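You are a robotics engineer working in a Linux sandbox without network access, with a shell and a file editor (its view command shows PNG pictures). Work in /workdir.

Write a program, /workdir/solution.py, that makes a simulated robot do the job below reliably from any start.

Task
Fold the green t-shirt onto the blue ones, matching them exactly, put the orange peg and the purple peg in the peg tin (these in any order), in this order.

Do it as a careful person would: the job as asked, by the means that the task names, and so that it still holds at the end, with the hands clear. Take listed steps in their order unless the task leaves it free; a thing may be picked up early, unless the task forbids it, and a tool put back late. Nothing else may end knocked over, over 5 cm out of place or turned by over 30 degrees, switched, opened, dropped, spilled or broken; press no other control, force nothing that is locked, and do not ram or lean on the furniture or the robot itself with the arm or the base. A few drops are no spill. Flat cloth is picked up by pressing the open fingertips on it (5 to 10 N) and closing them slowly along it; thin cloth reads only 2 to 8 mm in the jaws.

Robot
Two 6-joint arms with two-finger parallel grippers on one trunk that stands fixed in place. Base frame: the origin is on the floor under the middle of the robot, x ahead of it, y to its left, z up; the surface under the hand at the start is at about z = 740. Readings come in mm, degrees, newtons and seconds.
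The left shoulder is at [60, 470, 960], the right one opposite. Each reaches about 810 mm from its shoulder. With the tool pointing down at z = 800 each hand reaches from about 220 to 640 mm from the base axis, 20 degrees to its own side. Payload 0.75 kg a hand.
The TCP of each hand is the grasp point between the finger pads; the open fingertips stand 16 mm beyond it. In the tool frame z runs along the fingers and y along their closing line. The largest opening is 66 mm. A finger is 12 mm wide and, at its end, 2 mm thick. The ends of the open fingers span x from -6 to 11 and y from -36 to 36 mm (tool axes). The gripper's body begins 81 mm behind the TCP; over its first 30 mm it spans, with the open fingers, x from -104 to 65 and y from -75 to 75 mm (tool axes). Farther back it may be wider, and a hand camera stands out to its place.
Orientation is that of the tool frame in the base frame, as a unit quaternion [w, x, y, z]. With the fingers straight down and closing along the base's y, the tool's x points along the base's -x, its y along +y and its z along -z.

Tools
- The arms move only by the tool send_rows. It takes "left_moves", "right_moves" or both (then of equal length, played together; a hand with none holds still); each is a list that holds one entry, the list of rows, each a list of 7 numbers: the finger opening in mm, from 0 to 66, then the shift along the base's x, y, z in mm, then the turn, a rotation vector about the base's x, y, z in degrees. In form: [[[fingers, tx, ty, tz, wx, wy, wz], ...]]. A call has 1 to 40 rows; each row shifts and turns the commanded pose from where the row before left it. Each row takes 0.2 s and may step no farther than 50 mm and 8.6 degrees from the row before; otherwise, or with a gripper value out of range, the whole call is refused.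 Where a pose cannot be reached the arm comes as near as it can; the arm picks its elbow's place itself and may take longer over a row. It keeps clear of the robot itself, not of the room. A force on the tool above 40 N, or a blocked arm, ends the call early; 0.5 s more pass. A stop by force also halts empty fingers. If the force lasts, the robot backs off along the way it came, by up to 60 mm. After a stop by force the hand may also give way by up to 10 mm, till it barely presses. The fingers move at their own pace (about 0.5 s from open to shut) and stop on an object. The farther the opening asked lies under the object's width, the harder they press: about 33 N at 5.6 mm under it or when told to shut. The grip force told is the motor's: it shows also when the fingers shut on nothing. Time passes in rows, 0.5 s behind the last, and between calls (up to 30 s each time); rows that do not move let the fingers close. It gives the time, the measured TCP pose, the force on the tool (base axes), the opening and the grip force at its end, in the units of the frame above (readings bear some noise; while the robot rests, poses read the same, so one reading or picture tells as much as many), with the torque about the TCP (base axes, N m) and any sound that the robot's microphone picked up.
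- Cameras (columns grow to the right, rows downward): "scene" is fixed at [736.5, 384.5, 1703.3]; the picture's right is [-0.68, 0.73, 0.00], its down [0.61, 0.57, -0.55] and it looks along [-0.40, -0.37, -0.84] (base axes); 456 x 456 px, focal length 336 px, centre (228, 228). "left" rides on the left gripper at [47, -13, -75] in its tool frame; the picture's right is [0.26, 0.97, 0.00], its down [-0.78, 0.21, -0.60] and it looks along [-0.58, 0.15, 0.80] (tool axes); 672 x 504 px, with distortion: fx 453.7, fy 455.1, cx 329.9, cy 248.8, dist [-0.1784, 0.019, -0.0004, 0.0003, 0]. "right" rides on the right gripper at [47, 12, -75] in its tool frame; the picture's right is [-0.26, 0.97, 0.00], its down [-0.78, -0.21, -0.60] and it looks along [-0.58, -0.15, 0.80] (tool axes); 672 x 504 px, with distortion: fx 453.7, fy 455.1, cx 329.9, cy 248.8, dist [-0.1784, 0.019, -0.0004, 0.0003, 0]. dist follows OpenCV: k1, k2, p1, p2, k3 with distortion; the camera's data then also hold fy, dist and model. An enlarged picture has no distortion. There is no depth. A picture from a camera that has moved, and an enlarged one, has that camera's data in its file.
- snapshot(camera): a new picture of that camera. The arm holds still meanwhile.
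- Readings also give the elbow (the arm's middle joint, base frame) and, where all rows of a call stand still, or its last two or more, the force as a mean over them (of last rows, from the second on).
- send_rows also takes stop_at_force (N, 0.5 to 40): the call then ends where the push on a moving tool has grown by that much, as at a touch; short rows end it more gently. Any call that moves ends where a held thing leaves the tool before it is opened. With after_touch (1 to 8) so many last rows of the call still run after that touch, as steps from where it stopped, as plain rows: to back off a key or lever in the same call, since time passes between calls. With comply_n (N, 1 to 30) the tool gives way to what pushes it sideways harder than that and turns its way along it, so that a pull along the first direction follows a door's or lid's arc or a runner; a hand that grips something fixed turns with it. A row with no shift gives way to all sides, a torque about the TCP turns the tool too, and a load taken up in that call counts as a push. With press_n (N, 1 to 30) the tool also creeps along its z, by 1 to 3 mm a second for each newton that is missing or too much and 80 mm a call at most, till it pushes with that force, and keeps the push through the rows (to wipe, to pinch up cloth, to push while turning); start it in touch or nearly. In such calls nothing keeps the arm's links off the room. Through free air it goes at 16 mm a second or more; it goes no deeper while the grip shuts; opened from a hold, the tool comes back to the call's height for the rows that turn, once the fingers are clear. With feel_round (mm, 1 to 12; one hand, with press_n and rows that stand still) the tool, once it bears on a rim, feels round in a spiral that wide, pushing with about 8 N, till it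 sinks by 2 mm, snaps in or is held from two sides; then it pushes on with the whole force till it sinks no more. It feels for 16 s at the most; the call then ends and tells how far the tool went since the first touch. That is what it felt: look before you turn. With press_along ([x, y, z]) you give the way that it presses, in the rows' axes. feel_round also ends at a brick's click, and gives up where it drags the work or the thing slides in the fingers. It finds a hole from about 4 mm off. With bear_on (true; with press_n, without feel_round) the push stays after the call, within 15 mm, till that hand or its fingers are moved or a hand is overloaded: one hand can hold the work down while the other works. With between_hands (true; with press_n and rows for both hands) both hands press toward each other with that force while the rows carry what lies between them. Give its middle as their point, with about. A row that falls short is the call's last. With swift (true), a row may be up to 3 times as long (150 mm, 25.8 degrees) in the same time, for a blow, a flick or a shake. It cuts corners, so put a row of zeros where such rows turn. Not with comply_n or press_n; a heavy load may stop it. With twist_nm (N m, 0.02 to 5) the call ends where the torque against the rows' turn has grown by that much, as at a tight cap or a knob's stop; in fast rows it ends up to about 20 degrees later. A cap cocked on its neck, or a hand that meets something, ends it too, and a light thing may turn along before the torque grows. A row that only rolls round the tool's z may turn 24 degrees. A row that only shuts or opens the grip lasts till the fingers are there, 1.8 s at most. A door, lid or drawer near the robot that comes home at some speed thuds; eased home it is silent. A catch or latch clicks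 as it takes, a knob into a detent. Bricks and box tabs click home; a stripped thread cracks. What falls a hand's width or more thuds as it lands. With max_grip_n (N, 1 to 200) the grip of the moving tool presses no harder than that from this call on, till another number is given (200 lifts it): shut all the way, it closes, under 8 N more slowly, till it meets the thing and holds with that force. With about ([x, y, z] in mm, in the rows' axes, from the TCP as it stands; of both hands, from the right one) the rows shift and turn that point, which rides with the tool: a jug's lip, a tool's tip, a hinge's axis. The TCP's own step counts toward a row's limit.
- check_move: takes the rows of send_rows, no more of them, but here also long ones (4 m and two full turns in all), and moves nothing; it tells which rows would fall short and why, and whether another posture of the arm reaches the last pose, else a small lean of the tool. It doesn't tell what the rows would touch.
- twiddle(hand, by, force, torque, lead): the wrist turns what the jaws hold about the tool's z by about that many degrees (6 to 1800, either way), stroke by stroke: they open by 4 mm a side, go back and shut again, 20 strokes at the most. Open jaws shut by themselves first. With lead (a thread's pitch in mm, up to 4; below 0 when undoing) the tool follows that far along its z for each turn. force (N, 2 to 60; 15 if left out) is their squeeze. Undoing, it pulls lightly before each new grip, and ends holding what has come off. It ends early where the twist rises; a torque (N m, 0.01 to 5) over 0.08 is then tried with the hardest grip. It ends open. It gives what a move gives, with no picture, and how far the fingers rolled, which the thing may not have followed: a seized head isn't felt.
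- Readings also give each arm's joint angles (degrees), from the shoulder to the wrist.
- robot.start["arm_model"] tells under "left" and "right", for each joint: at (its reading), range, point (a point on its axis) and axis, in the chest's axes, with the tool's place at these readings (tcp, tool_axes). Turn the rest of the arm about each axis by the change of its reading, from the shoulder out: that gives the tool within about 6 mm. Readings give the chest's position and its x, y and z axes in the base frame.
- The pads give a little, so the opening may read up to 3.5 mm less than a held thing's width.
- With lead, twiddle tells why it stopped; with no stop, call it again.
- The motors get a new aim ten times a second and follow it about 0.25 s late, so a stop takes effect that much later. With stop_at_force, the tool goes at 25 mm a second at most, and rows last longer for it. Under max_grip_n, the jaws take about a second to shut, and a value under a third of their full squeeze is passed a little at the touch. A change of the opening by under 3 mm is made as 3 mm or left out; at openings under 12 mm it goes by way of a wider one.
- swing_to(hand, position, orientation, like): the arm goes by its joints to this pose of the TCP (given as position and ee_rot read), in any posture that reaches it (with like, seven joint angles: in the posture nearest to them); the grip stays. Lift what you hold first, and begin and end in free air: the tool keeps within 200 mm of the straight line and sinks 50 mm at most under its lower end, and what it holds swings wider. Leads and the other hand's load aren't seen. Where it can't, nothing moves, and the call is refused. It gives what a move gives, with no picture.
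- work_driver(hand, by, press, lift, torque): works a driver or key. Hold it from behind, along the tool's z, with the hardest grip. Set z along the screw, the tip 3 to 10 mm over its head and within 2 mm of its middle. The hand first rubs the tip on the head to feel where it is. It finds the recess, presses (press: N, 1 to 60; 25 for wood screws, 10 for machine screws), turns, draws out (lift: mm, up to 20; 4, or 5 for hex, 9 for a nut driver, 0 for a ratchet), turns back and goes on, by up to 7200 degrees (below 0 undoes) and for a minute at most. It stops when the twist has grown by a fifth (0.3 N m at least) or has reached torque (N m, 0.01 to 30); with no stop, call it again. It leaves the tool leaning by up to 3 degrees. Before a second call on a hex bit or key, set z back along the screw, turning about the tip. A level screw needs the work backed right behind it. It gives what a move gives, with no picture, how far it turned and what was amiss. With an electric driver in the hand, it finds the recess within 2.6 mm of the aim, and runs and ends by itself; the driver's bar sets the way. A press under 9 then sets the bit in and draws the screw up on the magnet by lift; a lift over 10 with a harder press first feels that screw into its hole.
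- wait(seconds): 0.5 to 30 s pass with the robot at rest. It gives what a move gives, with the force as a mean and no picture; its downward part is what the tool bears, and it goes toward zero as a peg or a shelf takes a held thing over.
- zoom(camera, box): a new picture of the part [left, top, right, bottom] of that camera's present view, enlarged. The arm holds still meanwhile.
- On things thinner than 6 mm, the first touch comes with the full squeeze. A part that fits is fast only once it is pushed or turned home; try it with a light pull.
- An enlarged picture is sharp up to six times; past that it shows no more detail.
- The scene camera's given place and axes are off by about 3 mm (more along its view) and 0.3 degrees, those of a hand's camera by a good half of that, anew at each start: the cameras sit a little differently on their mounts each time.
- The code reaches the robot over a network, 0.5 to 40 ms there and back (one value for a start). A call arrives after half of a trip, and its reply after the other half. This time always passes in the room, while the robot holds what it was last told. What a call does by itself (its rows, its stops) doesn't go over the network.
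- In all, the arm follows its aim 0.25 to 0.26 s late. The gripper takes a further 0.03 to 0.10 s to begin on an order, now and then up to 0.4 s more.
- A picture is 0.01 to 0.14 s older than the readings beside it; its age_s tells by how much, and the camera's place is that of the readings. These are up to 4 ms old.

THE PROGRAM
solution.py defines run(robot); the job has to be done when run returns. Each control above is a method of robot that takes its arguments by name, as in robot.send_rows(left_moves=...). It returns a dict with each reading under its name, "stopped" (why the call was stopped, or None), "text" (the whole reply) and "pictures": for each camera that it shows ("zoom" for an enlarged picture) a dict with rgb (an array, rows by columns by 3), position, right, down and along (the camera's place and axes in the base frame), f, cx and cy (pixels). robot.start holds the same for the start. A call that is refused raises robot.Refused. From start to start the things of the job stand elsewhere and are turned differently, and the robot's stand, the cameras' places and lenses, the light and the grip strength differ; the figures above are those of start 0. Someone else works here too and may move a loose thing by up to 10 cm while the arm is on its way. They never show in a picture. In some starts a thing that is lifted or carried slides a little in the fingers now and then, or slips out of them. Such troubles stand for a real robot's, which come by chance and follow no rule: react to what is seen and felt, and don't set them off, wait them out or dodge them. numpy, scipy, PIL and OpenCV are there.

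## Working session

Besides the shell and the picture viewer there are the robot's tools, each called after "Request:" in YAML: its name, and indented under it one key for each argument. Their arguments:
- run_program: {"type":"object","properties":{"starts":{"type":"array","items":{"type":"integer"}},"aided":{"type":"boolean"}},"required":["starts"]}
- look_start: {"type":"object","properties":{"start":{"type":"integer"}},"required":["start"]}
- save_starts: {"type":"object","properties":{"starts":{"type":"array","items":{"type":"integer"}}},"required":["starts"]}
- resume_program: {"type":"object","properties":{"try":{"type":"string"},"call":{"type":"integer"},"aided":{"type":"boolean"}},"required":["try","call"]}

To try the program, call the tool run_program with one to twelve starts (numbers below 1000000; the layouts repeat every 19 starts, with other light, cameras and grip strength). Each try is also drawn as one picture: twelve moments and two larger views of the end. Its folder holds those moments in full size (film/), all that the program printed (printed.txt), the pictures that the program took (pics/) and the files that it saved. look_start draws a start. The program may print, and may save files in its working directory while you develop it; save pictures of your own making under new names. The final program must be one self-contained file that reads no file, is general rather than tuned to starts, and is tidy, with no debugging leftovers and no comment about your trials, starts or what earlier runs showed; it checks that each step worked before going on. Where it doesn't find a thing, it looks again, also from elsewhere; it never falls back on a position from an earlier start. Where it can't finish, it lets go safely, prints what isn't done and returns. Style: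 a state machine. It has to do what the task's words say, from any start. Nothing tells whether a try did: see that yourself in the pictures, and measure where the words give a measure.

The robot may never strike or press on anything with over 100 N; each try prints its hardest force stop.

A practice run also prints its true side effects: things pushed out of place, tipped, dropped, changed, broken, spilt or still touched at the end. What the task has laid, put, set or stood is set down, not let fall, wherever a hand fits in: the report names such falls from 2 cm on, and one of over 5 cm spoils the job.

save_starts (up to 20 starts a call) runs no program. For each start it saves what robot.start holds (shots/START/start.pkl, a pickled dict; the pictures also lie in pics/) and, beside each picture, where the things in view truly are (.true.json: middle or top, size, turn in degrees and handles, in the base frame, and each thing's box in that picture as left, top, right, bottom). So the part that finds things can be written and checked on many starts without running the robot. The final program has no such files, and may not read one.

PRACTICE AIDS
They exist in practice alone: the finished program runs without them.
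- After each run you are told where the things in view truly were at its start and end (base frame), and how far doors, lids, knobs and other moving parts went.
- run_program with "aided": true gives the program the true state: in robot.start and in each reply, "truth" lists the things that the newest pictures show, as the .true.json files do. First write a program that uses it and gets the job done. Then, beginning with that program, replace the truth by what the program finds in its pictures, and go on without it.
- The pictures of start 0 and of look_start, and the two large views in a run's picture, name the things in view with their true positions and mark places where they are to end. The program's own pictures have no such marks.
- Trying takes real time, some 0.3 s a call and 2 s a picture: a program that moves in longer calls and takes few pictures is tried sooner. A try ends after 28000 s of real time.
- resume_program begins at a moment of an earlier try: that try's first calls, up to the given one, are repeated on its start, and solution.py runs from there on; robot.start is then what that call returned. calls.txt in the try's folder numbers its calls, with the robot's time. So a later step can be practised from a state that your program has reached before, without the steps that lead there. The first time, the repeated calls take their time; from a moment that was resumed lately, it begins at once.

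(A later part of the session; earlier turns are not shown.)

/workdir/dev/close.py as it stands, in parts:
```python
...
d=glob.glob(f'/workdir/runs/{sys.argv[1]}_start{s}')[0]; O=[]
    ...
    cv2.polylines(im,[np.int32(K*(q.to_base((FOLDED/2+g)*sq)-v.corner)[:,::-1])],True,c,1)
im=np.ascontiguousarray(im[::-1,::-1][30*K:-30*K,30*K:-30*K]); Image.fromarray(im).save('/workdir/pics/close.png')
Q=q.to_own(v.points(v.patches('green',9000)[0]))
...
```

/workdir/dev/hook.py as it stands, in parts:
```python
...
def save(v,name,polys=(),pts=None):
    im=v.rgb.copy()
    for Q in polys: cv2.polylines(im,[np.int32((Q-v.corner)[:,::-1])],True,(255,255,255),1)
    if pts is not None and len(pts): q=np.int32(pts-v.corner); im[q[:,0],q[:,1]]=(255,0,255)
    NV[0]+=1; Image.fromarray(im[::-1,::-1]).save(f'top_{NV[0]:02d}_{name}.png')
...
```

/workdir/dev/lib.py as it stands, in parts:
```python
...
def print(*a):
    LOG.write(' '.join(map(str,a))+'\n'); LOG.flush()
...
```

View /workdir/pics/close.png

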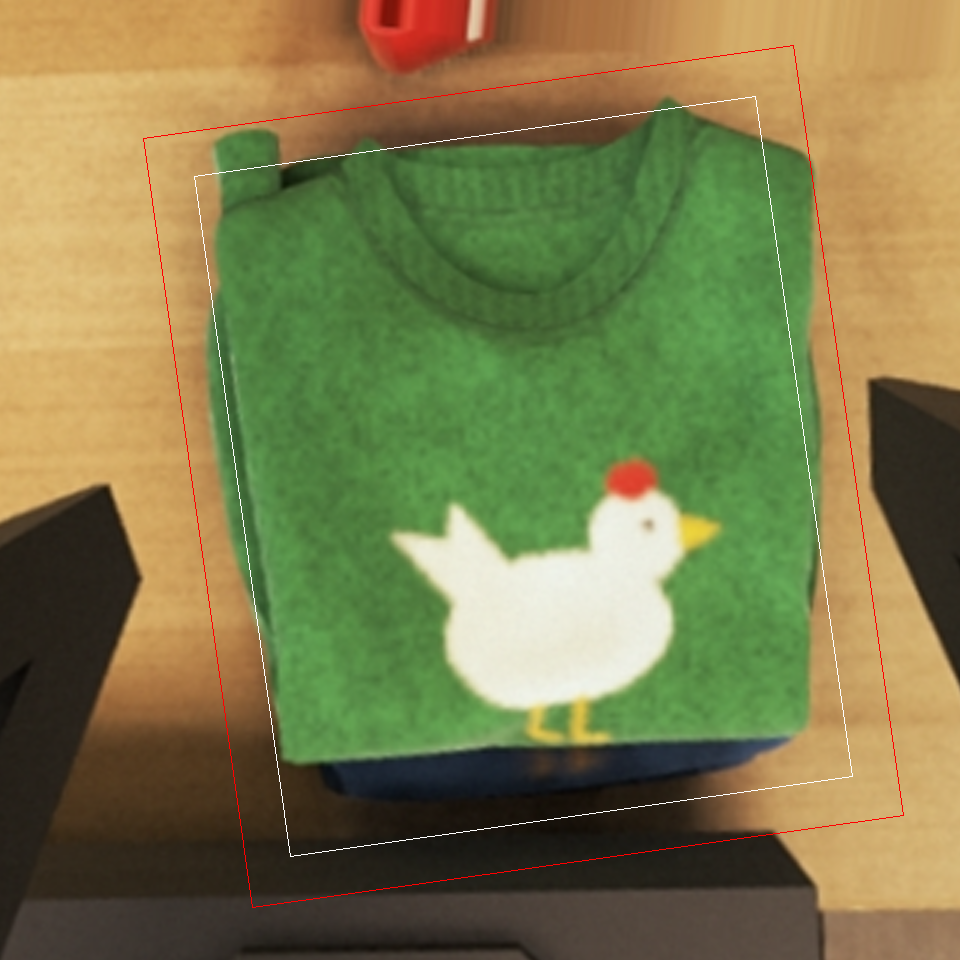

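```bash
cd /workdir && for s in 651 652 653 654 655 656 657 658 659 661 662; do python3 dev/close.py 054 $s >/dev/null && cp pics/close.png pics/close_$s.png; done && python3 - <<'EOF'
from PIL import Image, ImageDraw
for name,S in (('a',[651,652,653,654,655,656]),('b',[657,658,659,661,662])):
    W=Image.new('RGB',(1680,1120))
    for i,s in enumerate(S):
        im=Image.open(f'/workdir/pics/close_{s}.png').resize((560,560),Image.LANCZOS); ImageDraw.Draw(im).text((6,6),str(s),fill=(0,0,0))
        W.paste(im,(560*(i%3),560*(i//3)))
    W.save(f'/workdir/pics/close_sheet_{name}.png')
EOF
```

```text
(no output)
```

View /workdir/pics/close_sheet_a.png

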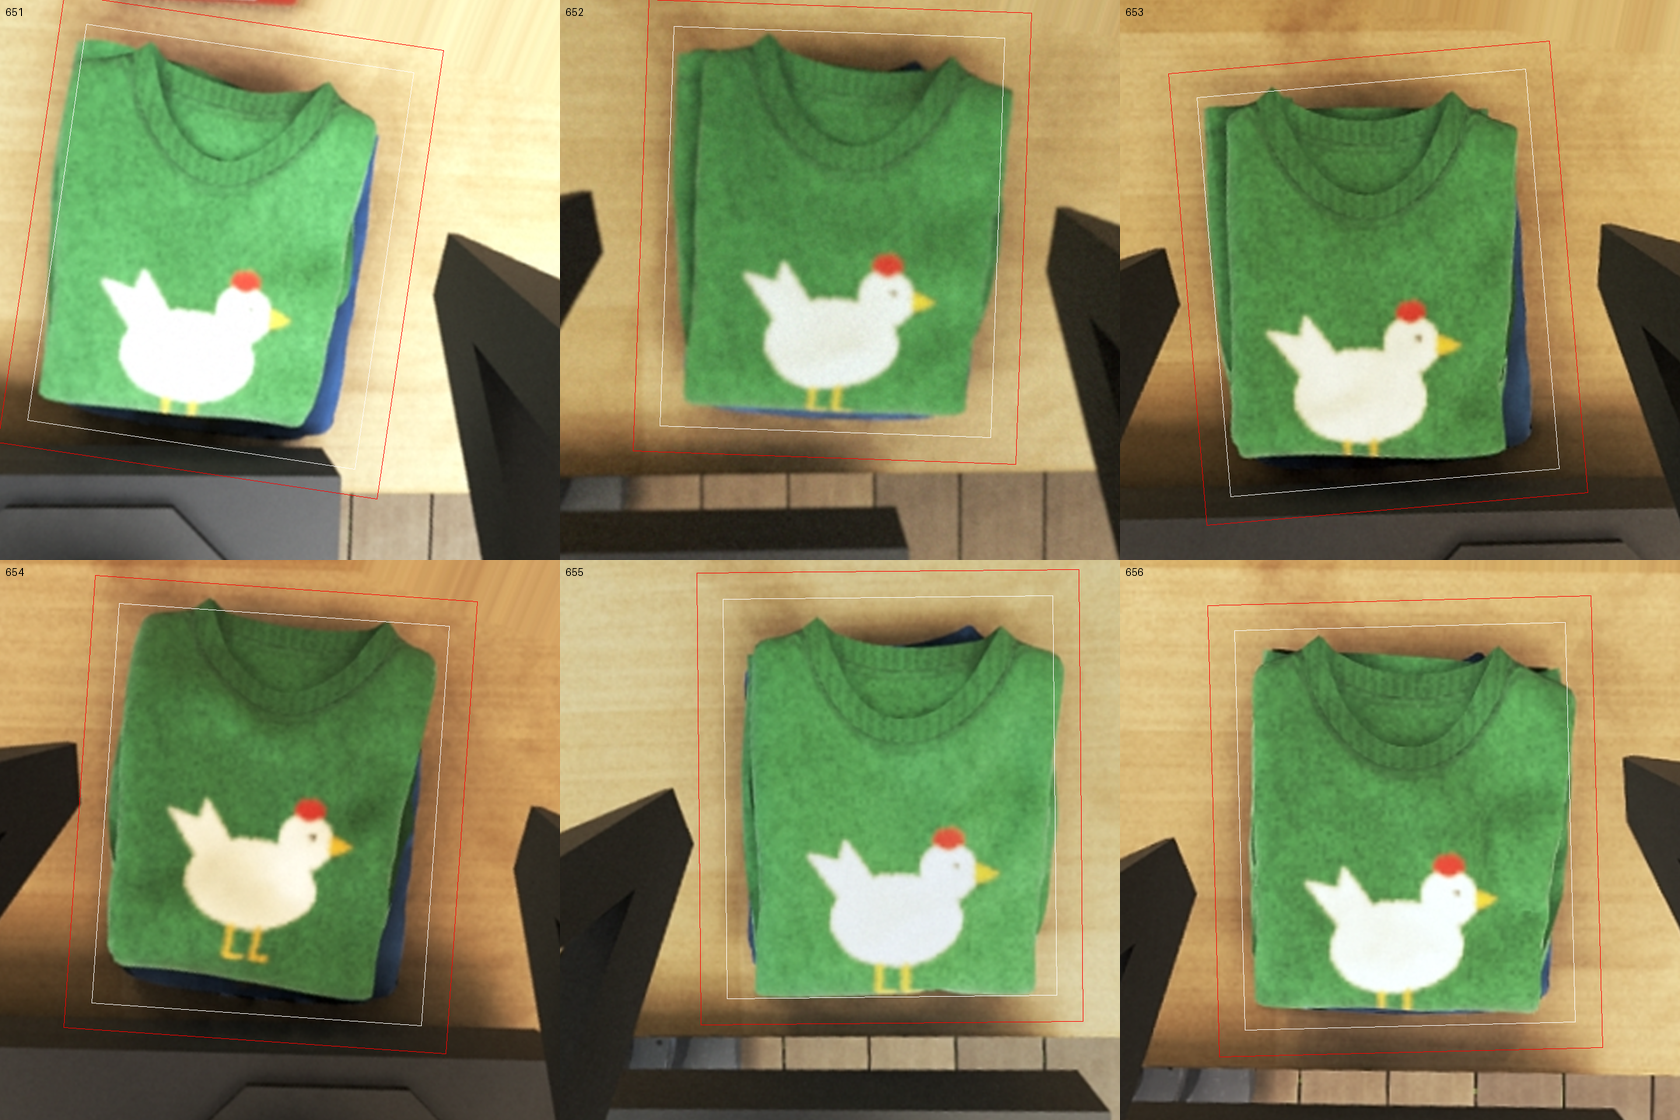

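View /workdir/pics/close_sheet_b.png

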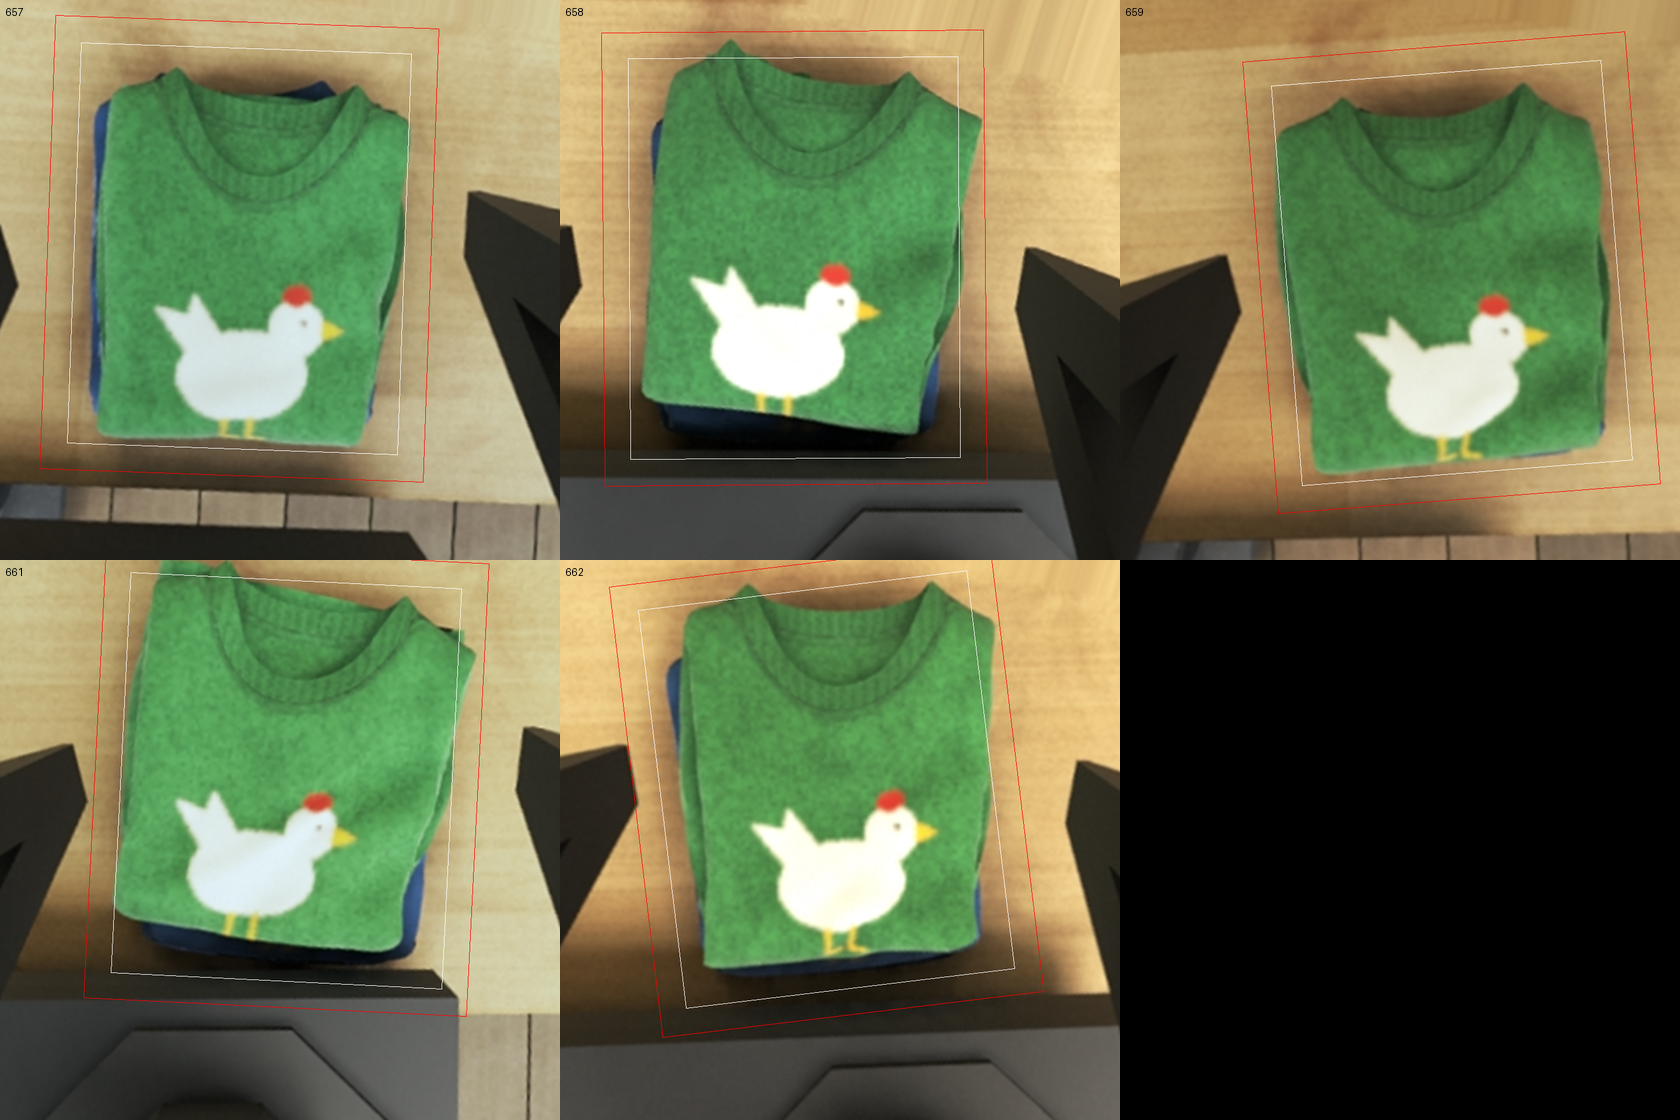

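```bash
cd /workdir && grep -nE "open\(|import |pickle|truth|start [0-9]|run [0-9]|TODO|debug|imwrite|\.save\(" solution.py; echo ---; sed -n '/^class Job/,$p' solution.py | head -420
```

```text
5:from collections import Counter
6:from contextlib import suppress
7:from dataclasses import dataclass, replace
8:from enum import Enum, auto
9:from itertools import zip_longest
11:import cv2
12:import numpy as np
13:from scipy.optimize import least_squares
14:from scipy.spatial.transform import Rotation
---
class Job:
    """The state machine. Each state's method does one step and names the next state."""

    def __init__(self, robot):
        self.rig = Rig(robot)
        self.visits = Counter()
        self.attempt = 0
        self.expected = [(OPEN, SHIRT_REGION)]  # stages the shirt may be at, the likeliest first
        self.shirt = self.pile = self.tin = self.doubted_tin = self.peg = None
        self.extent = None  # of the folded shirt: its least and greatest (u, v)
        self.stroke = None  # over the stack: its start and its draw, as (u, v), and its force
        self.slides = 0
        self.stacked = False
        self.pegs_left = list(PEGS)

    def run(self, state=State.CALIBRATE):
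        while state is not State.DONE:
            self.visits[state] += 1
            self.attempt = self.visits[state]
            if self.attempt > MOST_VISITS.get(state, 5):
                raise Trouble(f"the step {state.name} does not succeed")
            try:
                state = getattr(self, state.name.lower())()
            except Stopped:
                self.let_go()
                state = AFTER_STOP.get(state, State.INSPECT)

    def undone(self):
        shirt = [] if self.stacked else ["folding the green t-shirt neatly onto the blue ones"]
        return shirt + [f"putting the {colour} peg in the tin" for colour in self.pegs_left]

    def let_go(self):
        """Set down what the hands hold, open them and draw them clear."""
        for hand, arm in self.rig.arm.items():
            if arm.holds(CLOTH):
                with suppress(Stopped):
                    self.rig.move(hand, Step(rows=25), press=3)
            if arm.tip[2] < TABLE + 150:
                back = arm.tip + arm.turn.apply([0, 0, -35])
                with suppress(Stopped):
                    self.rig.move(hand, Step(arm.tip, opening=np.clip(arm.width, 24, 66)), Step())
                with suppress(Stopped):
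                    self.rig.move(hand, Step(back, stride=15), Step(back + 80 * UP))

    def withdraw(self):
        self.rig.park(TIN_REGION)
        return State.DONE

    # ---- finding things

    def views(self, region, height):
        """Views of a region: from the scene camera, then from a hand that looks down on it."""
        self.rig.park(region)
        yield self.rig.scene_view(region, height)
        x, y = np.mean(region[:2]), np.mean(region[2:])
        hand = "left" if y > 0 else "right"
        side, quarter = SIDE[hand], (region[3] - region[2]) / 4
        for across in (0, quarter, -quarter):
            tip = spot(np.clip(x - 110, 310, 450), side * max(side * (y + across), 20), 250)
            self.rig.travel(hand, tip, fingers_down(0, 18, 180), opening=66)
            yield self.rig.hand_view(hand, region, height)

    def find(self, name, see, regions, height):
        for region in regions:
            for view in self.views(region, height):
                found = see(view)
                if found is not None:
                    return found
        raise Trouble(f"the {name} is not to be seen")

    def find_shirt(self, stage, region):
        return self.find("shirt", lambda view: see_shirt(view, stage), [region, SHIRT_REGION],
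                         np.mean(stage.heights))

    def find_peg(self, colour):
        return self.find(colour + " peg", lambda view: see_peg(view, colour), PEG_REGIONS, 8)

    def find_tin(self):
        """The tin, its u pointing to the robot's right."""
        tin = self.find("tin", see_tin, [TIN_REGION], 30)
        return Frame(tin.x, tin.y, wrap(tin.yaw + 70, 180) - 70)

    def calibrate(self):
        """Learn how the arms' readings and the scene camera are off, by looking at the shirt."""
        def from_scene():
            self.rig.park(SHIRT_REGION)
            view = self.rig.scene_view(SHIRT_REGION, 3)
            return None, None, view.eye, rays_to_rim(view, 90)

        frame = self.find_shirt(OPEN, SHIRT_REGION).frame
        sightings = [from_scene()]
        for u, v, roll, lean, toward in CALIBRATION_LOOKS:
            routes = {}
            for hand, side in SIDE.items():
                point = frame.at(u, side * v)
                heading = self.rig.arm[hand].heading(point)
                turn = fingers_down(heading + side * roll, lean, heading + side * toward)
                tip = point + turn.apply(FINGERTIPS - CAMERA - 270 * CLEAR_SIGHT)
                routes[hand] = self.rig.route(hand, tip, turn, opening=66)
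            self.rig.play(routes, settle=True)
            for hand, arm in self.rig.arm.items():
                view = self.rig.hand_view(hand, SHIRT_REGION, 3)
                sightings.append((hand, arm.joints, view.eye, rays_to_rim(view, 60)))
        sightings.append(from_scene())
        agreed = self.rig.calibrate([s for s in sightings if len(s[-1]) > 20], frame)
        return State.INSPECT if agreed or self.attempt >= 3 else State.CALIBRATE

    def inspect(self):
        """See how far the folding has got, and go on from there."""
        seen = []
        for stage, region in self.expected:
            shirt = see_shirt(next(self.views(region, np.mean(stage.heights))), stage)
            seen += [shirt] if shirt else []
            if shirt and shirt.share > 0.92:
                break
        self.shirt = max(seen or [self.find_shirt(*self.expected[0])], key=lambda s: s.share)
        if self.shirt.share < 0.55 or np.any(self.shirt.widths > 140):
            raise Trouble("the shirt does not lie as it should")
        return next(state for stage, state in AFTER_STAGE if stage is self.shirt.stage)

    # ---- making room

    def room_by_tin(self, frame, grip=SLEEVE_GRIPS[0]):
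        """How far the outer finger keeps from the tin's rim when it takes the right sleeve."""
        finger = [(grip[0] + u, -grip[1] - SLEEVE_OPENING - v)
                  for u in (-18, 0, 18) for v in (0, 25)]
        return from_polygon(frame.to_base(finger), self.tin.to_base(TIN.outline))[0].min()

    def pull_needed(self):
        """The shift that brings the open shirt within reach of both hands and clear of the tin."""
        frame = self.shirt.frame
        for x, y in FOLDING_PLACES:
            pull = np.array([x - frame.x, y - frame.at(SLEEVE_GRIPS[0][0], 0)[1], 0])
            if self.room_by_tin(frame.shifted(pull)) > 15:
                break
        roomy = self.room_by_tin(frame, SLEEVE_GRIPS[-1]) > 10 or np.linalg.norm(pull) < 8
        return np.zeros(3) if roomy and abs(pull[0]) < 13 and -16 < pull[1] < 16 else pull

    def room_for(self, peg):
        """How far a peg lies from where the shirt is pulled and its left sleeve taken."""
        pull = self.pull_needed()
        points = peg.to_base([(u, 0) for u in (-44, -22, 0, 22, 44)])
        gaps = [from_polygon(points, self.shirt.outline() + t * pull[:2])[0].min()
                for t in np.linspace(0, 1, 6)]
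        u, v = SLEEVE_GRIPS[0]
        finger = self.shirt.frame.at(u, v + SLEEVE_OPENING + 4) + pull
        return min(*gaps, np.linalg.norm(points - finger[:2], axis=1).min() - 12)

    def free_place(self, peg, other):
        """The nearest place for a peg that is clear of the shirt and of the other peg."""
        places = [Frame(x, y, peg.yaw) for x in range(300, 580, 30) for y in range(240, 540, 30)]
        places = [p for p in places if self.room_for(p) > 60 and not p.near(other, 125, 180)]
        if not places:
            raise Trouble("there is no room to set a peg aside")
        return min(places, key=lambda p: np.hypot(p.x - peg.x, p.y - peg.y)).at(0, 0)

    def clear_pegs(self):
        """Set aside a peg that lies in the way of the folding."""
        pegs = {colour: self.find_peg(colour) for colour in PEGS}
        self.tin = self.find_tin()
        for colour, peg in pegs.items():
            if self.room_for(peg) < 24:
                other = next(p for c, p in pegs.items() if c != colour)
                place = self.free_place(peg, other)
                obstacles = [self.shirt.outline(), other.to_base(PEG.outline)]
                if self.pick_peg("left", colour, peg, obstacles):
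                    self.set_peg("left", place)
                return State.INSPECT
        return State.CENTRE_SHIRT

    def centre_shirt(self):
        """Slide the shirt by its leading part, under the fingertips of one hand."""
        pull = self.pull_needed()
        length = np.linalg.norm(pull)
        if length == 0 or (self.attempt > 4 and length < 30):
            return State.FOLD_RIGHT
        start = self.shirt.frame.at(SHIRT_MIDDLE, 0) + 130 * pull / length
        hand = "left" if start[1] > -70 else "right"
        arm = self.rig.arm[hand]
        self.rig.travel(hand, start + 45 * UP, fingers_down(arm.heading(start)), opening=50)
        self.touch_down(hand, start)
        self.rig.move(hand, Step(arm.aim + pull * (1 + 6 / length), stride=14), press=5)
        self.rig.move(hand, Step(np.r_[arm.tip[:2], TABLE + 60], stride=20))
        return State.INSPECT

    # ---- handling cloth

    def touch_down(self, hand, tip, force=6):
        self.rig.move(hand, Step(tip + 20 * UP, stride=20), Step(tip + 7 * UP, rows=2))
        self.rig.move(hand, Step(rows=5), press=force)

    def pinch(self, hand, grip, inward, turn, opening, bite=None, thickness=0.0, least=CLOTH):
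        """Pin the cloth at grip with one finger and sweep its edge up with the other.

        A close look first corrects the place: by the outline, or by the edge lying bite outside.
        Returns where the grip was made, or None if the edge wasn't there or the jaws read too thin.
        """
        arm, across = self.rig.arm[hand], turn.apply([0, 1, 0])
        back = across * np.sign(across @ way(inward)) * (-1, -1, 1)
        hover = grip + back * opening / 2 + thickness / 2 * UP
        self.rig.travel(hand, hover + 65 * UP, turn, opening)
        self.rig.move(hand, Step(hover + 40 * UP, rows=2), settle=True)
        view = self.rig.hand_view(hand, around(hover, 65 + 1.25 * thickness), 5 + thickness / 3)
        shift = (see_shift(view, self.shirt.outline()) if bite is None
                 else see_edge(view, grip - bite * way(inward), inward))
        if shift is not None:
            grip = grip + shift
        elif self.attempt == 1:
            return None
        self.touch_down(hand, grip + back * opening / 2)
        closing = arm.aim + max(arm.push - 12, 0) * arm.give() * UP - back * (opening - 13) / 2
        rows, press = (8, None) if thickness else (3, 6)
        with suppress(Stopped):
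            self.rig.move(hand, Step(closing, opening=13, rows=rows),
                          Step(closing - 6.5 * back * (1, 1, 0), opening=0), Step(rows=2),
                          press=press)
        if arm.holds(least, 14):
            return grip
        outside = arm.tip - (bite or 0) * way(inward)
        self.rig.move(hand, Step(arm.tip + 2 * UP), Step(opening=25), Step(),
                      Step(outside + 20 * UP, stride=15), Step(outside + 90 * UP))
        return None

    def lay_over(self, hand, grip, reach, rise, forward):
        """Carry pinched cloth inward over the shirt in an arc, and let go of it."""
        arm, yaw = self.rig.arm[hand], self.shirt.frame.yaw
        inward, ahead = way(yaw - SIDE[hand] * 90), way(yaw)
        arc = []
        for angle in np.radians(np.arange(22.5, 181, 22.5)):
            done = (1 - np.cos(angle)) / 2
            arc.append(Step(grip + (5 + reach * done) * inward + forward * done ** 2 * ahead
                            + (4 + 28 * done + rise * np.sin(angle)) * UP, stride=25))
        self.rig.move(hand, *arc)
        back = max(forward, 0)
        beyond = arm.aim + 22 * inward - 0.4 * back * ahead
        self.rig.move(hand, Step(opening=35), Step(), Step(beyond, stride=15),
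                      Step(beyond + 70 * UP - 1.5 * back * way(arm.heading(beyond))))

    def fold_side(self, hand, u, v):
        """Carry a sleeve over the body in a low arc; that side of the shirt rolls in after it."""
        frame, side = self.shirt.frame, SIDE[hand]
        grip = self.pinch(hand, frame.at(u, side * v), frame.yaw - side * 90,
                          fingers_down(frame.yaw), SLEEVE_OPENING)
        if grip is not None:
            radius = v - SIDE_CREASE - 5
            self.lay_over(hand, grip, 2 * radius, radius / 2, 20)

    def fold_right(self):
        self.expected = [(ONE_SIDE, STRIP_REGION), (OPEN, SHIRT_REGION)]
        roomy = [grip for grip in SLEEVE_GRIPS if self.room_by_tin(self.shirt.frame, grip) > 10]
        self.fold_side("right", *(roomy[0] if roomy else SLEEVE_GRIPS[-1]))
        return State.INSPECT

    def fold_left(self):
        self.expected = [(STRIP, STRIP_REGION), (ONE_SIDE, SHIRT_REGION)]
        self.fold_side("left", *SLEEVE_GRIPS[0])
        return State.INSPECT

    def tuck_corner(self):
        """If a corner of the hem has not rolled in with its side, lift it and lay it over."""
        frame, hand = self.shirt.frame, max(SIDE, key=self.shirt.hem_reach)
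        reach = self.shirt.hem_reach(hand)
        if reach < LOOSE_CORNER or self.attempt > 2:
            return State.FOLD_HEM
        self.expected = [(STRIP, STRIP_REGION)]
        place = frame.at(max(55, BODY_FRONT + 80 - frame.x), SIDE[hand] * (reach - 28))
        grip = self.pinch(hand, place, frame.yaw - SIDE[hand] * 90, fingers_down(frame.yaw),
                          opening=42, bite=22)
        if grip is not None:
            self.lay_over(hand, grip, reach - 55, 45, -10)
        return State.INSPECT

    def fold_hem(self):
        """Take both edges near the hem and turn that half over like a page, rolling the wrists."""
        frame = self.shirt.frame
        self.expected = [(PACKET, around(frame.at(SHIRT_LENGTH - FOLDED_LENGTH / 2, 0), 180)),
                         (STRIP, STRIP_REGION)]
        nearest = min(frame.at(0, v)[0] for v in (-70, 70))
        u = max(40, BODY_FRONT + 60 - nearest)
        first_pitch = np.clip((BODY_FRONT + 90 - nearest - u) / 2, 0, 15)
        bite = 26 if self.attempt == 1 else 33

        def turn(hand, lean, done):
            pitch = first_pitch - (first_pitch + 12) * done
            return tilt(pitch, frame.yaw + 180) * fingers_down(
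                frame.yaw + SIDE[hand] * (190 * done - 12), lean, frame.yaw - SIDE[hand] * 90)

        grips = {}
        for hand in ("right", "left"):
            inward = frame.yaw - SIDE[hand] * 90
            edge = frame.at(u, SIDE[hand] * self.shirt.half_width(u))
            grip = self.pinch(hand, edge + bite * way(inward), inward, turn(hand, 5, 0),
                              opening=bite + 21, bite=bite)
            if grip is None:
                self.release_edges(grips)
                return State.INSPECT
            grips[hand] = grip - 5 * way(inward)
            lifted = grips[hand] + 16 * UP + 6 * way(frame.yaw)
            self.rig.move(hand, Step(lifted, turn(hand, 48, 0), rows=9))
        radius = HEM_CREASE - u
        astray = frame.to_own(sum(grips.values()) / 2)[1] - HEM_LANDING
        arcs = {hand: [] for hand in grips}
        for angle in range(15, 181, 15):
            done, rise = angle / 180, np.sin(np.radians(angle))
            shift = ((6 * (1 - done) + radius * (1 - np.cos(np.radians(angle)))) * way(frame.yaw)
                     - astray * done * way(frame.yaw + 90)
                     + (16 + 19 * done + 0.65 * radius * rise) * UP)
            for hand, grip in grips.items():
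                arcs[hand].append(Step(grip + shift, turn(hand, 48 + 32 * rise, done)))
        try:
            self.rig.play(arcs)
        except Stopped:
            tip = self.rig.arm["right"].tip
            reached = np.argmin([np.linalg.norm(step.tip - tip) for step in arcs["right"]])
            self.rig.play({hand: arc[reached::-1] for hand, arc in arcs.items()})
        self.release_edges(grips)
        return State.INSPECT

    def release_edges(self, hands):
        paths = {}
        for hand in hands:
            place, out = self.rig.arm[hand].aim, way(self.shirt.frame.yaw + SIDE[hand] * 85)
            paths[hand] = [Step(opening=24), Step(), Step(place + 45 * out + 18 * UP, stride=15),
                           Step(place + 80 * out + 90 * UP)]
        if paths:
            self.rig.play(paths)

    def bring_alongside(self):
        """Slide the folded shirt under the fingertips to the pile's side."""
        self.pile = self.find("pile", see_pile, [PILE_REGION], 25)
        if self.shirt.frame.near(self.pile, FOLDED_WIDTH + 90, 180):
            self.pile = see_pile(self.rig.overhead_view("right", self.pile, 30)) or self.pile
            view = self.rig.overhead_view("right", self.shirt.frame, 20)
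            self.shirt = see_shirt(view, PACKET) or self.shirt
            self.extent = see_extent(view, self.shirt.frame)
        frame, arm = self.shirt.frame, self.rig.arm["right"]
        start, goal = frame.at(0, 0), self.pile.at(0, FOLDED_WIDTH + 15)
        goal[0] = max(goal[0], BODY_FRONT + FOLDED_LENGTH / 2 + 12)
        angle, length = self.pile.yaw - frame.yaw, np.linalg.norm(goal - start)
        self.expected = [(PACKET, around((start + goal) / 2, 180 + length / 2))]
        alongside = length < 22 + 3 * self.slides and abs(angle) < 6 + self.slides
        if alongside and self.extent is not None:
            return State.STACK
        self.slides += 1
        yaw = arm.heading(start) - angle / 2
        self.rig.travel("right", start + 70 * UP, fingers_down(yaw), opening=66)
        self.touch_down("right", start + 12 * UP, force=8)
        level, steps = (arm.aim[2] - TABLE) * UP, []
        end = goal + level + 12 * (goal - start) / length
        if start[0] > end[0] + 60:
            steps = [Step(spot(end[0] + 30, max(start[1] - 80, end[1])) + level, stride=15)]
        self.rig.move("right", *steps, Step(end, fingers_down(yaw + angle), stride=15), press=8)
        self.rig.move("right", Step(np.r_[arm.tip[:2], TABLE + 80], stride=20))
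        self.expected = [(PACKET, around(goal, 180))]
        return State.INSPECT

    def stack(self):
        """Take the folded shirt by its far side and turn it over onto the pile like a page."""
        shirt, frame, pile, arm = self.shirt, self.shirt.frame, self.pile, self.rig.arm["right"]
        fold, bite = self.extent[0, 0], STACK_BITE + 3 * min(self.attempt - 1, 2)
        if self.pinch("right", frame.at(fold + STACK_GRIP, shirt.widths[0] - bite), frame.yaw - 90,
                      fingers_down(frame.yaw, STACK_LEAN, frame.yaw - 90), 66, bite, thickness=40,
                      least=BOTH_HALVES if self.attempt < 3 else CLOTH) is None:
            return State.INSPECT
        start, (u, v) = pile.to_own(arm.aim), frame.to_own(arm.tip)
        end = STACK_DRAW + (self.fold_on_pile(17) + u - fold, self.extent[:, 1].mean() - v)

        def step(done, height, lean):
            place = start + (end - start) * (min(done / 0.66, 1), done)
            turn = fingers_down(pile.yaw, lean, pile.yaw + 90)
            return Step(pile.at(*place, height), turn, stride=16)

        self.rig.steer("right", *([step(*pose) for pose in leg] for leg in STACK_LEGS))
        back = arm.aim_turn.apply([0, 0, -1])
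        self.rig.move("right", Step(opening=24), Step(),
                      Step(arm.aim + 55 * back - 15 * UP, stride=15),
                      Step(arm.aim + 80 * back + 60 * UP))
        return State.CHECK_STACK

    def fold_on_pile(self, margin=9):
        """The u at which the fold is to lie: the shirt centred, unless it might touch the trunk."""
        gap = max(self.pile.x - FOLDED_LENGTH / 2 - BODY_FRONT, 0)
        inset = margin + 1.3 * abs(self.pile.yaw) - gap / 2
        return max(-np.ptp(self.extent[:, 0]) / 2, inset - FOLDED_LENGTH / 2)

    def next_stroke(self, side):
        """The stroke that the stack needs most, or None.

        The whole shirt follows a stroke by about half the way. Its upper half goes a little
        farther, which smooths the side that was held and covers what shows of the lower half.
        """
        middle, off = self.extent.mean(0), np.abs(np.abs(self.extent) - FOLDED / 2).max(0)
        strokes, creased = self.visits[State.SMOOTH_STACK], side.creases > CREASED
        room = 2 * (middle[1] + 16)
        if (room > 0 and strokes == 0) or (room > 16 and creased):
            length = np.clip(min(40 if creased else 14 + 1.5 * side.showing, room - 6), 14, 40)
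            return (-20, side.edge + 8 + min(length, 24)), (0, -length), None
        across = min(max(2 * side.showing - 12, min(2 * middle[1], side.showing + 8)), room, 30)
        if across > 12:
            return (-20, side.edge + 22), (0, -across), 4
        axis = off.argmax()
        shift = (self.fold_on_pile() - self.extent[0, 0], -middle[1])[axis]
        if strokes < 2 and off[axis] > NEAT - 3 and abs(shift) > 5:
            toward = np.sign(shift) * np.eye(2)[axis]
            return middle + 45 * toward, np.clip(abs(shift), 20, 30) * toward, 4
        return None

    def check_stack(self):
        """Measure from above how the green shirt lies on the blue ones."""
        view = self.rig.overhead_view("right", self.pile, 55)
        pile = see_pile_again(view, self.pile)
        extent = see_extent(view, pile)
        if extent is None or np.any(np.abs(extent.mean(0)) > FOLDED / 2):
            return State.INSPECT
        self.pile, self.extent = pile, extent
        self.stroke = self.next_stroke(see_held_side(view, pile))
        if self.stroke and self.visits[State.SMOOTH_STACK] < MOST_STROKES:
            return State.SMOOTH_STACK
        off = np.abs(np.abs(extent) - FOLDED / 2).max()
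        if off > 2 * NEAT:
```

```bash
cd /workdir && sed -e 's/\[30\*K:-30\*K,30\*K:-30\*K\]//' dev/close.py > /tmp/close_full.py && python3 /tmp/close_full.py 054 661 >/dev/null && python3 - <<'EOF'
from PIL import Image, ImageEnhance, ImageDraw
im=Image.open('/workdir/pics/close.png'); print(im.size)
c=im.crop((250,0,610,300)).resize((1080,900),Image.BICUBIC)
c=ImageEnhance.Contrast(c).enhance(1.6); d=ImageDraw.Draw(c); d.line((20,20,20,155),fill=(0,0,255),width=4); d.text((28,80),'15 mm',fill=(0,0,255))
c.save('/workdir/pics/close661.png')
EOF
```

```text
(1140, 1140)
```

View /workdir/pics/close661.png

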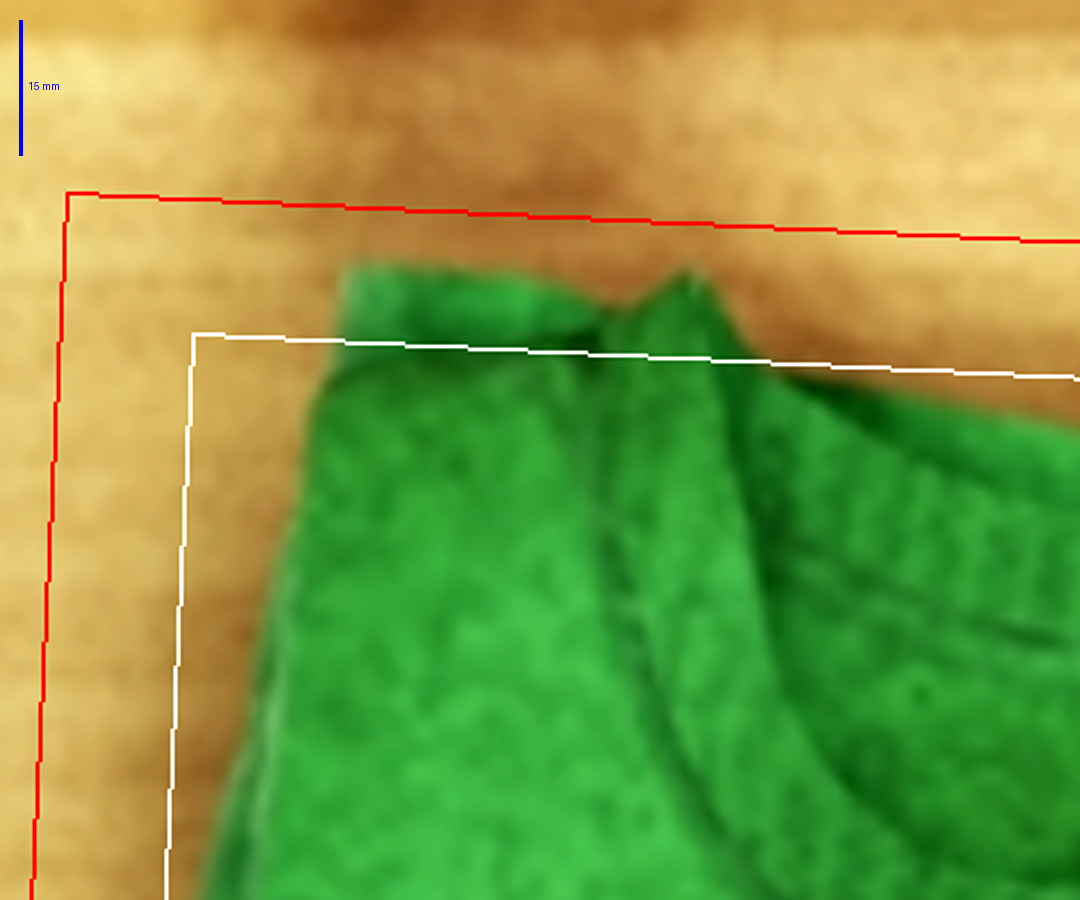

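```bash
cd /workdir && grep -nE "HEM_CREASE|FOLDED_LENGTH|SHIRT_LENGTH|STACK_GRIP|STACK_DRAW|HEM_LANDING" solution.py && sed -n 15,110p solution.py && for r in 051 053 054; do python3 dev/judge.py $r | cut -c1-110; done
```

```text
103:SHIRT_LENGTH = 451.0
107:FOLDED_LENGTH, FOLDED_WIDTH = FOLDED = np.array([229.0, 189.0])
153:    collar = [(u - SHIRT_LENGTH + FOLDED_LENGTH / 2, v)
155:    return mirrored([(-FOLDED_LENGTH / 2, half_width)] + collar)
372:    patches = view.patches("green", FOLDED_LENGTH * FOLDED_WIDTH / 3)
825:HEM_CREASE = 212.0   # u about which the hem half turns
826:HEM_LANDING = -7.0   # v at which its middle is laid
828:STACK_GRIP = 122.0   # and how far from its fold
830:STACK_DRAW = np.array([-12.0, -11.0])  # for the cloth that the turn takes up
1152:        self.expected = [(PACKET, around(frame.at(SHIRT_LENGTH - FOLDED_LENGTH / 2, 0), 180)),
1176:        radius = HEM_CREASE - u
1177:        astray = frame.to_own(sum(grips.values()) / 2)[1] - HEM_LANDING
1214:        goal[0] = max(goal[0], BODY_FRONT + FOLDED_LENGTH / 2 + 12)
1237:        if self.pinch("right", frame.at(fold + STACK_GRIP, shirt.widths[0] - bite), frame.yaw - 90,
1242:        end = STACK_DRAW + (self.fold_on_pile(17) + u - fold, self.extent[:, 1].mean() - v)
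1258:        gap = max(self.pile.x - FOLDED_LENGTH / 2 - BODY_FRONT, 0)
1260:        return max(-np.ptp(self.extent[:, 0]) / 2, inset - FOLDED_LENGTH / 2)

TABLE = 740.0
UP = np.array([0.0, 0.0, 1.0])
SIDE = {"left": 1, "right": -1}
BODY_FRONT, BODY_HEIGHTS = 180.0, (776.0, 840.0)  # the robot's trunk overhangs the table


class Trouble(Exception):
    """The job cannot be carried on."""


class Stopped(Exception):
    """A move ended early: the tool met something, or what it held slipped out."""


# ---------------------------------------------------------------- geometry

def way(angle):
    """The level unit vector at this angle from the base's x."""
    return np.array([np.cos(np.radians(angle)), np.sin(np.radians(angle)), 0.0])


def bearing(vector):
    return float(np.degrees(np.arctan2(vector[1], vector[0])))


def wrap(angle, period=360):
    return (angle + period / 2) % period - period / 2


def spot(x, y, height=0.0):
    return np.array([x, y, TABLE + height])


def tilt(lean, toward):
    """The rotation that swings downward fingers by lean toward a direction."""
    return Rotation.from_rotvec(np.radians(lean) * way(toward - 90))


def fingers_down(yaw=0.0, lean=0.0, toward=0.0):
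    """Fingers pointing down and closing across the direction yaw, then leaned."""
    return tilt(lean, toward) * Rotation.from_euler("yz", [180, yaw], degrees=True)


@dataclass
class Frame:
    """A thing's own axes on the table: u along its yaw, v to the left of that."""
    x: float
    y: float
    yaw: float

    def at(self, u, v, height=0.0):
        return spot(self.x, self.y, height) + u * way(self.yaw) + v * way(self.yaw + 90)

    def axes(self):
        return np.array([way(self.yaw)[:2], way(self.yaw + 90)[:2]])

    def to_base(self, points):
        return np.asarray(points) @ self.axes() + (self.x, self.y)

    def to_own(self, points):
        return (np.asarray(points)[..., :2] - (self.x, self.y)) @ self.axes().T

    def shifted(self, by):
        return Frame(self.x + by[0], self.y + by[1], self.yaw)

    def near(self, other, gap, angle):
        """Whether another frame lies as this one does, end for end or not."""
        return (np.hypot(self.x - other.x, self.y - other.y) < gap
                and abs(wrap(self.yaw - other.yaw, 180)) < angle)


def from_polygon(points, polygon):
    """For each point: how far it lies outside a clockwise polygon, and the nearest side's way."""
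    sides = np.roll(polygon, -1, axis=0) - polygon
    lengths = np.linalg.norm(sides, axis=1) + 1e-9
    ways = sides / lengths[:, None]
    offsets = np.asarray(points, float)[:, None, :2] - polygon
    along = np.clip((offsets * ways).sum(-1), 0, lengths)
    gaps = np.linalg.norm(offsets - along[..., None] * ways, axis=-1)
    across = ways[:, 0] * offsets[..., 1] - ways[:, 1] * offsets[..., 0]
    nearest = (gaps - 1e-6 * np.abs(across)).argmin(1)
    each = np.arange(len(offsets))
    return np.copysign(gaps[each, nearest], across[each, nearest]), ways[nearest]


# ---------------------------------------------------------------- the things' shapes

SHIRT_LENGTH = 451.0
SHIRT_MIDDLE = 235.0
NECK = [(440, 65), (451, 54), (440, 35), (434, 12)]
OPEN_SIDE = [(0, 166.5), (264, 167), (247, 203), (337, 258), (346, 252), (409, 140)]
FOLDED_LENGTH, FOLDED_WIDTH = FOLDED = np.array([229.0, 189.0])


def mirrored(left, right=None):
627 0 strokes 1 over n,r,f,l [-10  11  -2 -19] size [217 180] yaw -1 fill 0.76 showing 6 creases 8 dz -14
628 1 strokes 1 over n,r,f,l [-10  -5   4   5] size [223 189] yaw -5 fill 0.78 showing 0 creases 225 dz -13
629 2 strokes 1 over n,r,f,l [-22  -3   4   4] size [211 191] yaw -7 fill 0.75 showing 0 creases 7 dz -14
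630 3 strokes 2 over n,r,f,l [-10   5  -3  -5] size [216 189] yaw 1 fill 0.87 showing 9 creases 2 dz -16
631 4 strokes 1 over n,r,f,l [ 2 -4 -4  0] size [228 186] yaw -9 fill 0.88 showing 0 creases 1 dz -3
632 5 strokes 2 over n,r,f,l [-19 -10   5   3] size [216 182] yaw -5 fill 0.75 showing 0 creases 23 dz -14
633 6 strokes 1 over n,r,f,l [ -5   0  -7 -11] size [217 178] yaw -3 fill 0.76 showing 5 creases 0 dz -8
634 7 strokes 4 over n,r,f,l [-14  38 -12 -64] size [204 163] yaw 4 fill 0.73 showing 0 creases 1852 dz -14
635 8 strokes 1 over n,r,f,l [-10  11  -1 -11] size [218 189] yaw -7 fill 0.76 showing 0 creases 18 dz -7
636 9 strokes 1 over n,r,f,l [ -3  12   2 -10] size [228 192] yaw -10 fill 0.88 showing 0 creases 0 dz -10
637 10 strokes 1 over n,r,f,l [-2  5 -4 -7] size [223 187] yaw -4 fill 0.77 showing 0 creases 51 dz -6
638 11 strokes 1 over n,r,f,l [-10   1  -4  -8] size [216 181] yaw -2 fill 0.76 showing 8 creases 144 dz -6
mean [ -9.4   5.1  -1.8 -10.2 217.8 184.    2.3] sd [ 6.6 11.9  4.7 17.6  6.5  7.5  3.4]
639 12 strokes 1 over n,r,f,l [-14   8  13  -3] size [227 194] yaw -11 fill 0.75 showing 0 creases 17 dz -10
640 13 strokes 2 over n,r,f,l [ -8  22  -4 -13] size [217 198] yaw -3 fill 0.90 showing 0 creases 134 dz -13
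641 14 strokes 1 over n,r,f,l [-18   7   5 -11] size [216 184] yaw -6 fill 0.89 showing 5 creases 21 dz -5
642 15 strokes 1 over n,r,f,l [-12   4   2 -10] size [219 183] yaw -5 fill 0.89 showing 0 creases 10 dz -21
643 16 strokes 1 over n,r,f,l [-9 -9 -3 -1] size [217 179] yaw -4 fill 0.76 showing 0 creases 6 dz -14
644 17 strokes 1 over n,r,f,l [-7  3 -8 -4] size [214 188] yaw -4 fill 0.75 showing 7 creases 40 dz -10
645 18 strokes 1 over n,r,f,l [-14   3   1 -10] size [216 182] yaw -1 fill 0.90 showing 9 creases 1 dz -15
646 0 strokes 1 over n,r,f,l [-10  -6  -4  -4] size [215 179] yaw -5 fill 0.77 showing 0 creases 1 dz -15
647 1 strokes 1 over n,r,f,l [-13   0  -4   0] size [211 189] yaw -4 fill 0.89 showing 0 creases 0 dz -14
648 2 strokes 1 over n,r,f,l [-16   1  -3 -12] size [210 178] yaw -2 fill 0.77 showing 6 creases 11 dz -17
649 3 strokes 1 over n,r,f,l [-12   0   1  -6] size [217 183] yaw -0 fill 0.88 showing 0 creases 12 dz -12
650 4 strokes 1 over n,r,f,l [ -2   5 -16  -9] size [211 184] yaw 1 fill 0.78 showing 0 creases 5 dz -5
mean [-11.4   3.   -1.8  -6.9 215.8 185.1   2.2] sd [4.1 7.2 6.7 4.4 4.4 5.7 3.3]
651 5 strokes 1 over n,r,f,l [-13 -16  -8   6] size [208 178] yaw -2 fill 0.88 showing 0 creases 0 dz -19
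652 6 strokes 1 over n,r,f,l [-11   5  -7  -3] size [211 191] yaw -1 fill 0.88 showing 0 creases 1 dz -12
653 7 strokes 1 over n,r,f,l [-9 -9 -2 -1] size [218 178] yaw -5 fill 0.78 showing 0 creases 8 dz -5
654 8 strokes 1 over n,r,f,l [-11  -7   1  -4] size [219 178] yaw -5 fill 0.91 showing 5 creases 28 dz -9
655 9 strokes 1 over n,r,f,l [  0   5 -15 -10] size [214 184] yaw -3 fill 0.77 showing 0 creases 0 dz -11
656 10 strokes 1 over n,r,f,l [-7  3 -9 -6] size [214 186] yaw -3 fill 0.79 showing 0 creases 100 dz -6
657 11 strokes 1 over n,r,f,l [ -4   1 -16 -14] size [209 176] yaw -2 fill 0.89 showing 5 creases 7 dz -11
658 12 strokes 1 over n,r,f,l [-13  12   6  -8] size [223 193] yaw -8 fill 0.76 showing 5 creases 5 dz -13
659 13 strokes 1 over n,r,f,l [ -5  -5 -13   3] size [211 186] yaw 0 fill 0.78 showing 0 creases 13 dz -8
660 14 strokes 1 over n,r,f,l [-17  13  10   4] size [222 207] yaw -4 fill 0.78 showing 0 creases 1 dz -4
661 15 strokes 1 over n,r,f,l [-18   9   7  -1] size [218 197] yaw -8 fill 0.90 showing 0 creases 12 dz -19
662 16 strokes 1 over n,r,f,l [-14  10   3 -13] size [218 187] yaw -6 fill 0.88 showing 0 creases 3 dz -16
mean [-10.2   1.7  -3.5  -3.9 215.2 186.7   1.2] sd [5.2 9.  8.6 6.1 4.7 8.7 2.2]
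```

```bash
cd /workdir && sed -n '/^class Job/,$p' solution.py | sed -n '418,445p'; cat dev/mk.sh
```

```text
            return State.SMOOTH_STACK
        off = np.abs(np.abs(extent) - FOLDED / 2).max()
        if off > 2 * NEAT:
            raise Trouble(f"the green shirt lies {off:.0f} mm off an edge of the pile")
        self.stacked = off <= NEAT
        return State.FETCH_PEG

    def smooth_stack(self):
        """Set the open fingertips on the stack, one behind the other, and draw them over it."""
        (start, draw, force), pile, arm = self.stroke, self.pile, self.rig.arm["right"]
        side = np.sign(wrap(pile.yaw + 180 - arm.heading(pile.at(0, 0))))
        turn = fingers_down(pile.yaw + 90 * side)
        self.rig.travel("right", pile.at(*start, 115), turn, opening=66)
        down = [[Step(pile.at(*start, STROKE_HEIGHT + over), stride=15)] for over in (32, 10, 0)]
        if force:
            self.rig.steer("right", *down)
            self.rig.move("right", Step(rows=5), press=force)
            end = arm.aim + pile.at(*draw) - pile.at(0, 0)
            self.rig.move("right", Step(end, stride=7), press=force)
        else:
            places = np.r_[start, STROKE_HEIGHT] + np.outer((0.5, 1), np.r_[draw, 1.5])
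            along = [[Step(pile.at(*place), stride=7)] for place in places]
            self.rig.steer("right", *down, *along)
        self.rig.move("right", Step(np.r_[arm.tip[:2], TABLE + 115], stride=20))
        return State.CHECK_STACK

    # ---- handling pegs

cd /workdir; cat dev/p1_base.py dev/p2_see.py dev/p3_move.py dev/p4_job.py > dev/main.py; cat dev/main.py dev/hook.py dev/e.py > solution.py; python3 -m py_compile solution.py; date
```

```bash
cd /workdir && sed -i 's/^HEM_CREASE = 212.0 /HEM_CREASE = 208.0 /' dev/p4_job.py && sh dev/mk.sh && cp dev/main.py solution.py && cp dev/main.py dev/final_e.py && diff dev/final_d.py solution.py
```

```text
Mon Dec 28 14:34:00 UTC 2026
825c825
< HEM_CREASE = 212.0   # u about which the hem half turns
---
> HEM_CREASE = 208.0   # u about which the hem half turns
```

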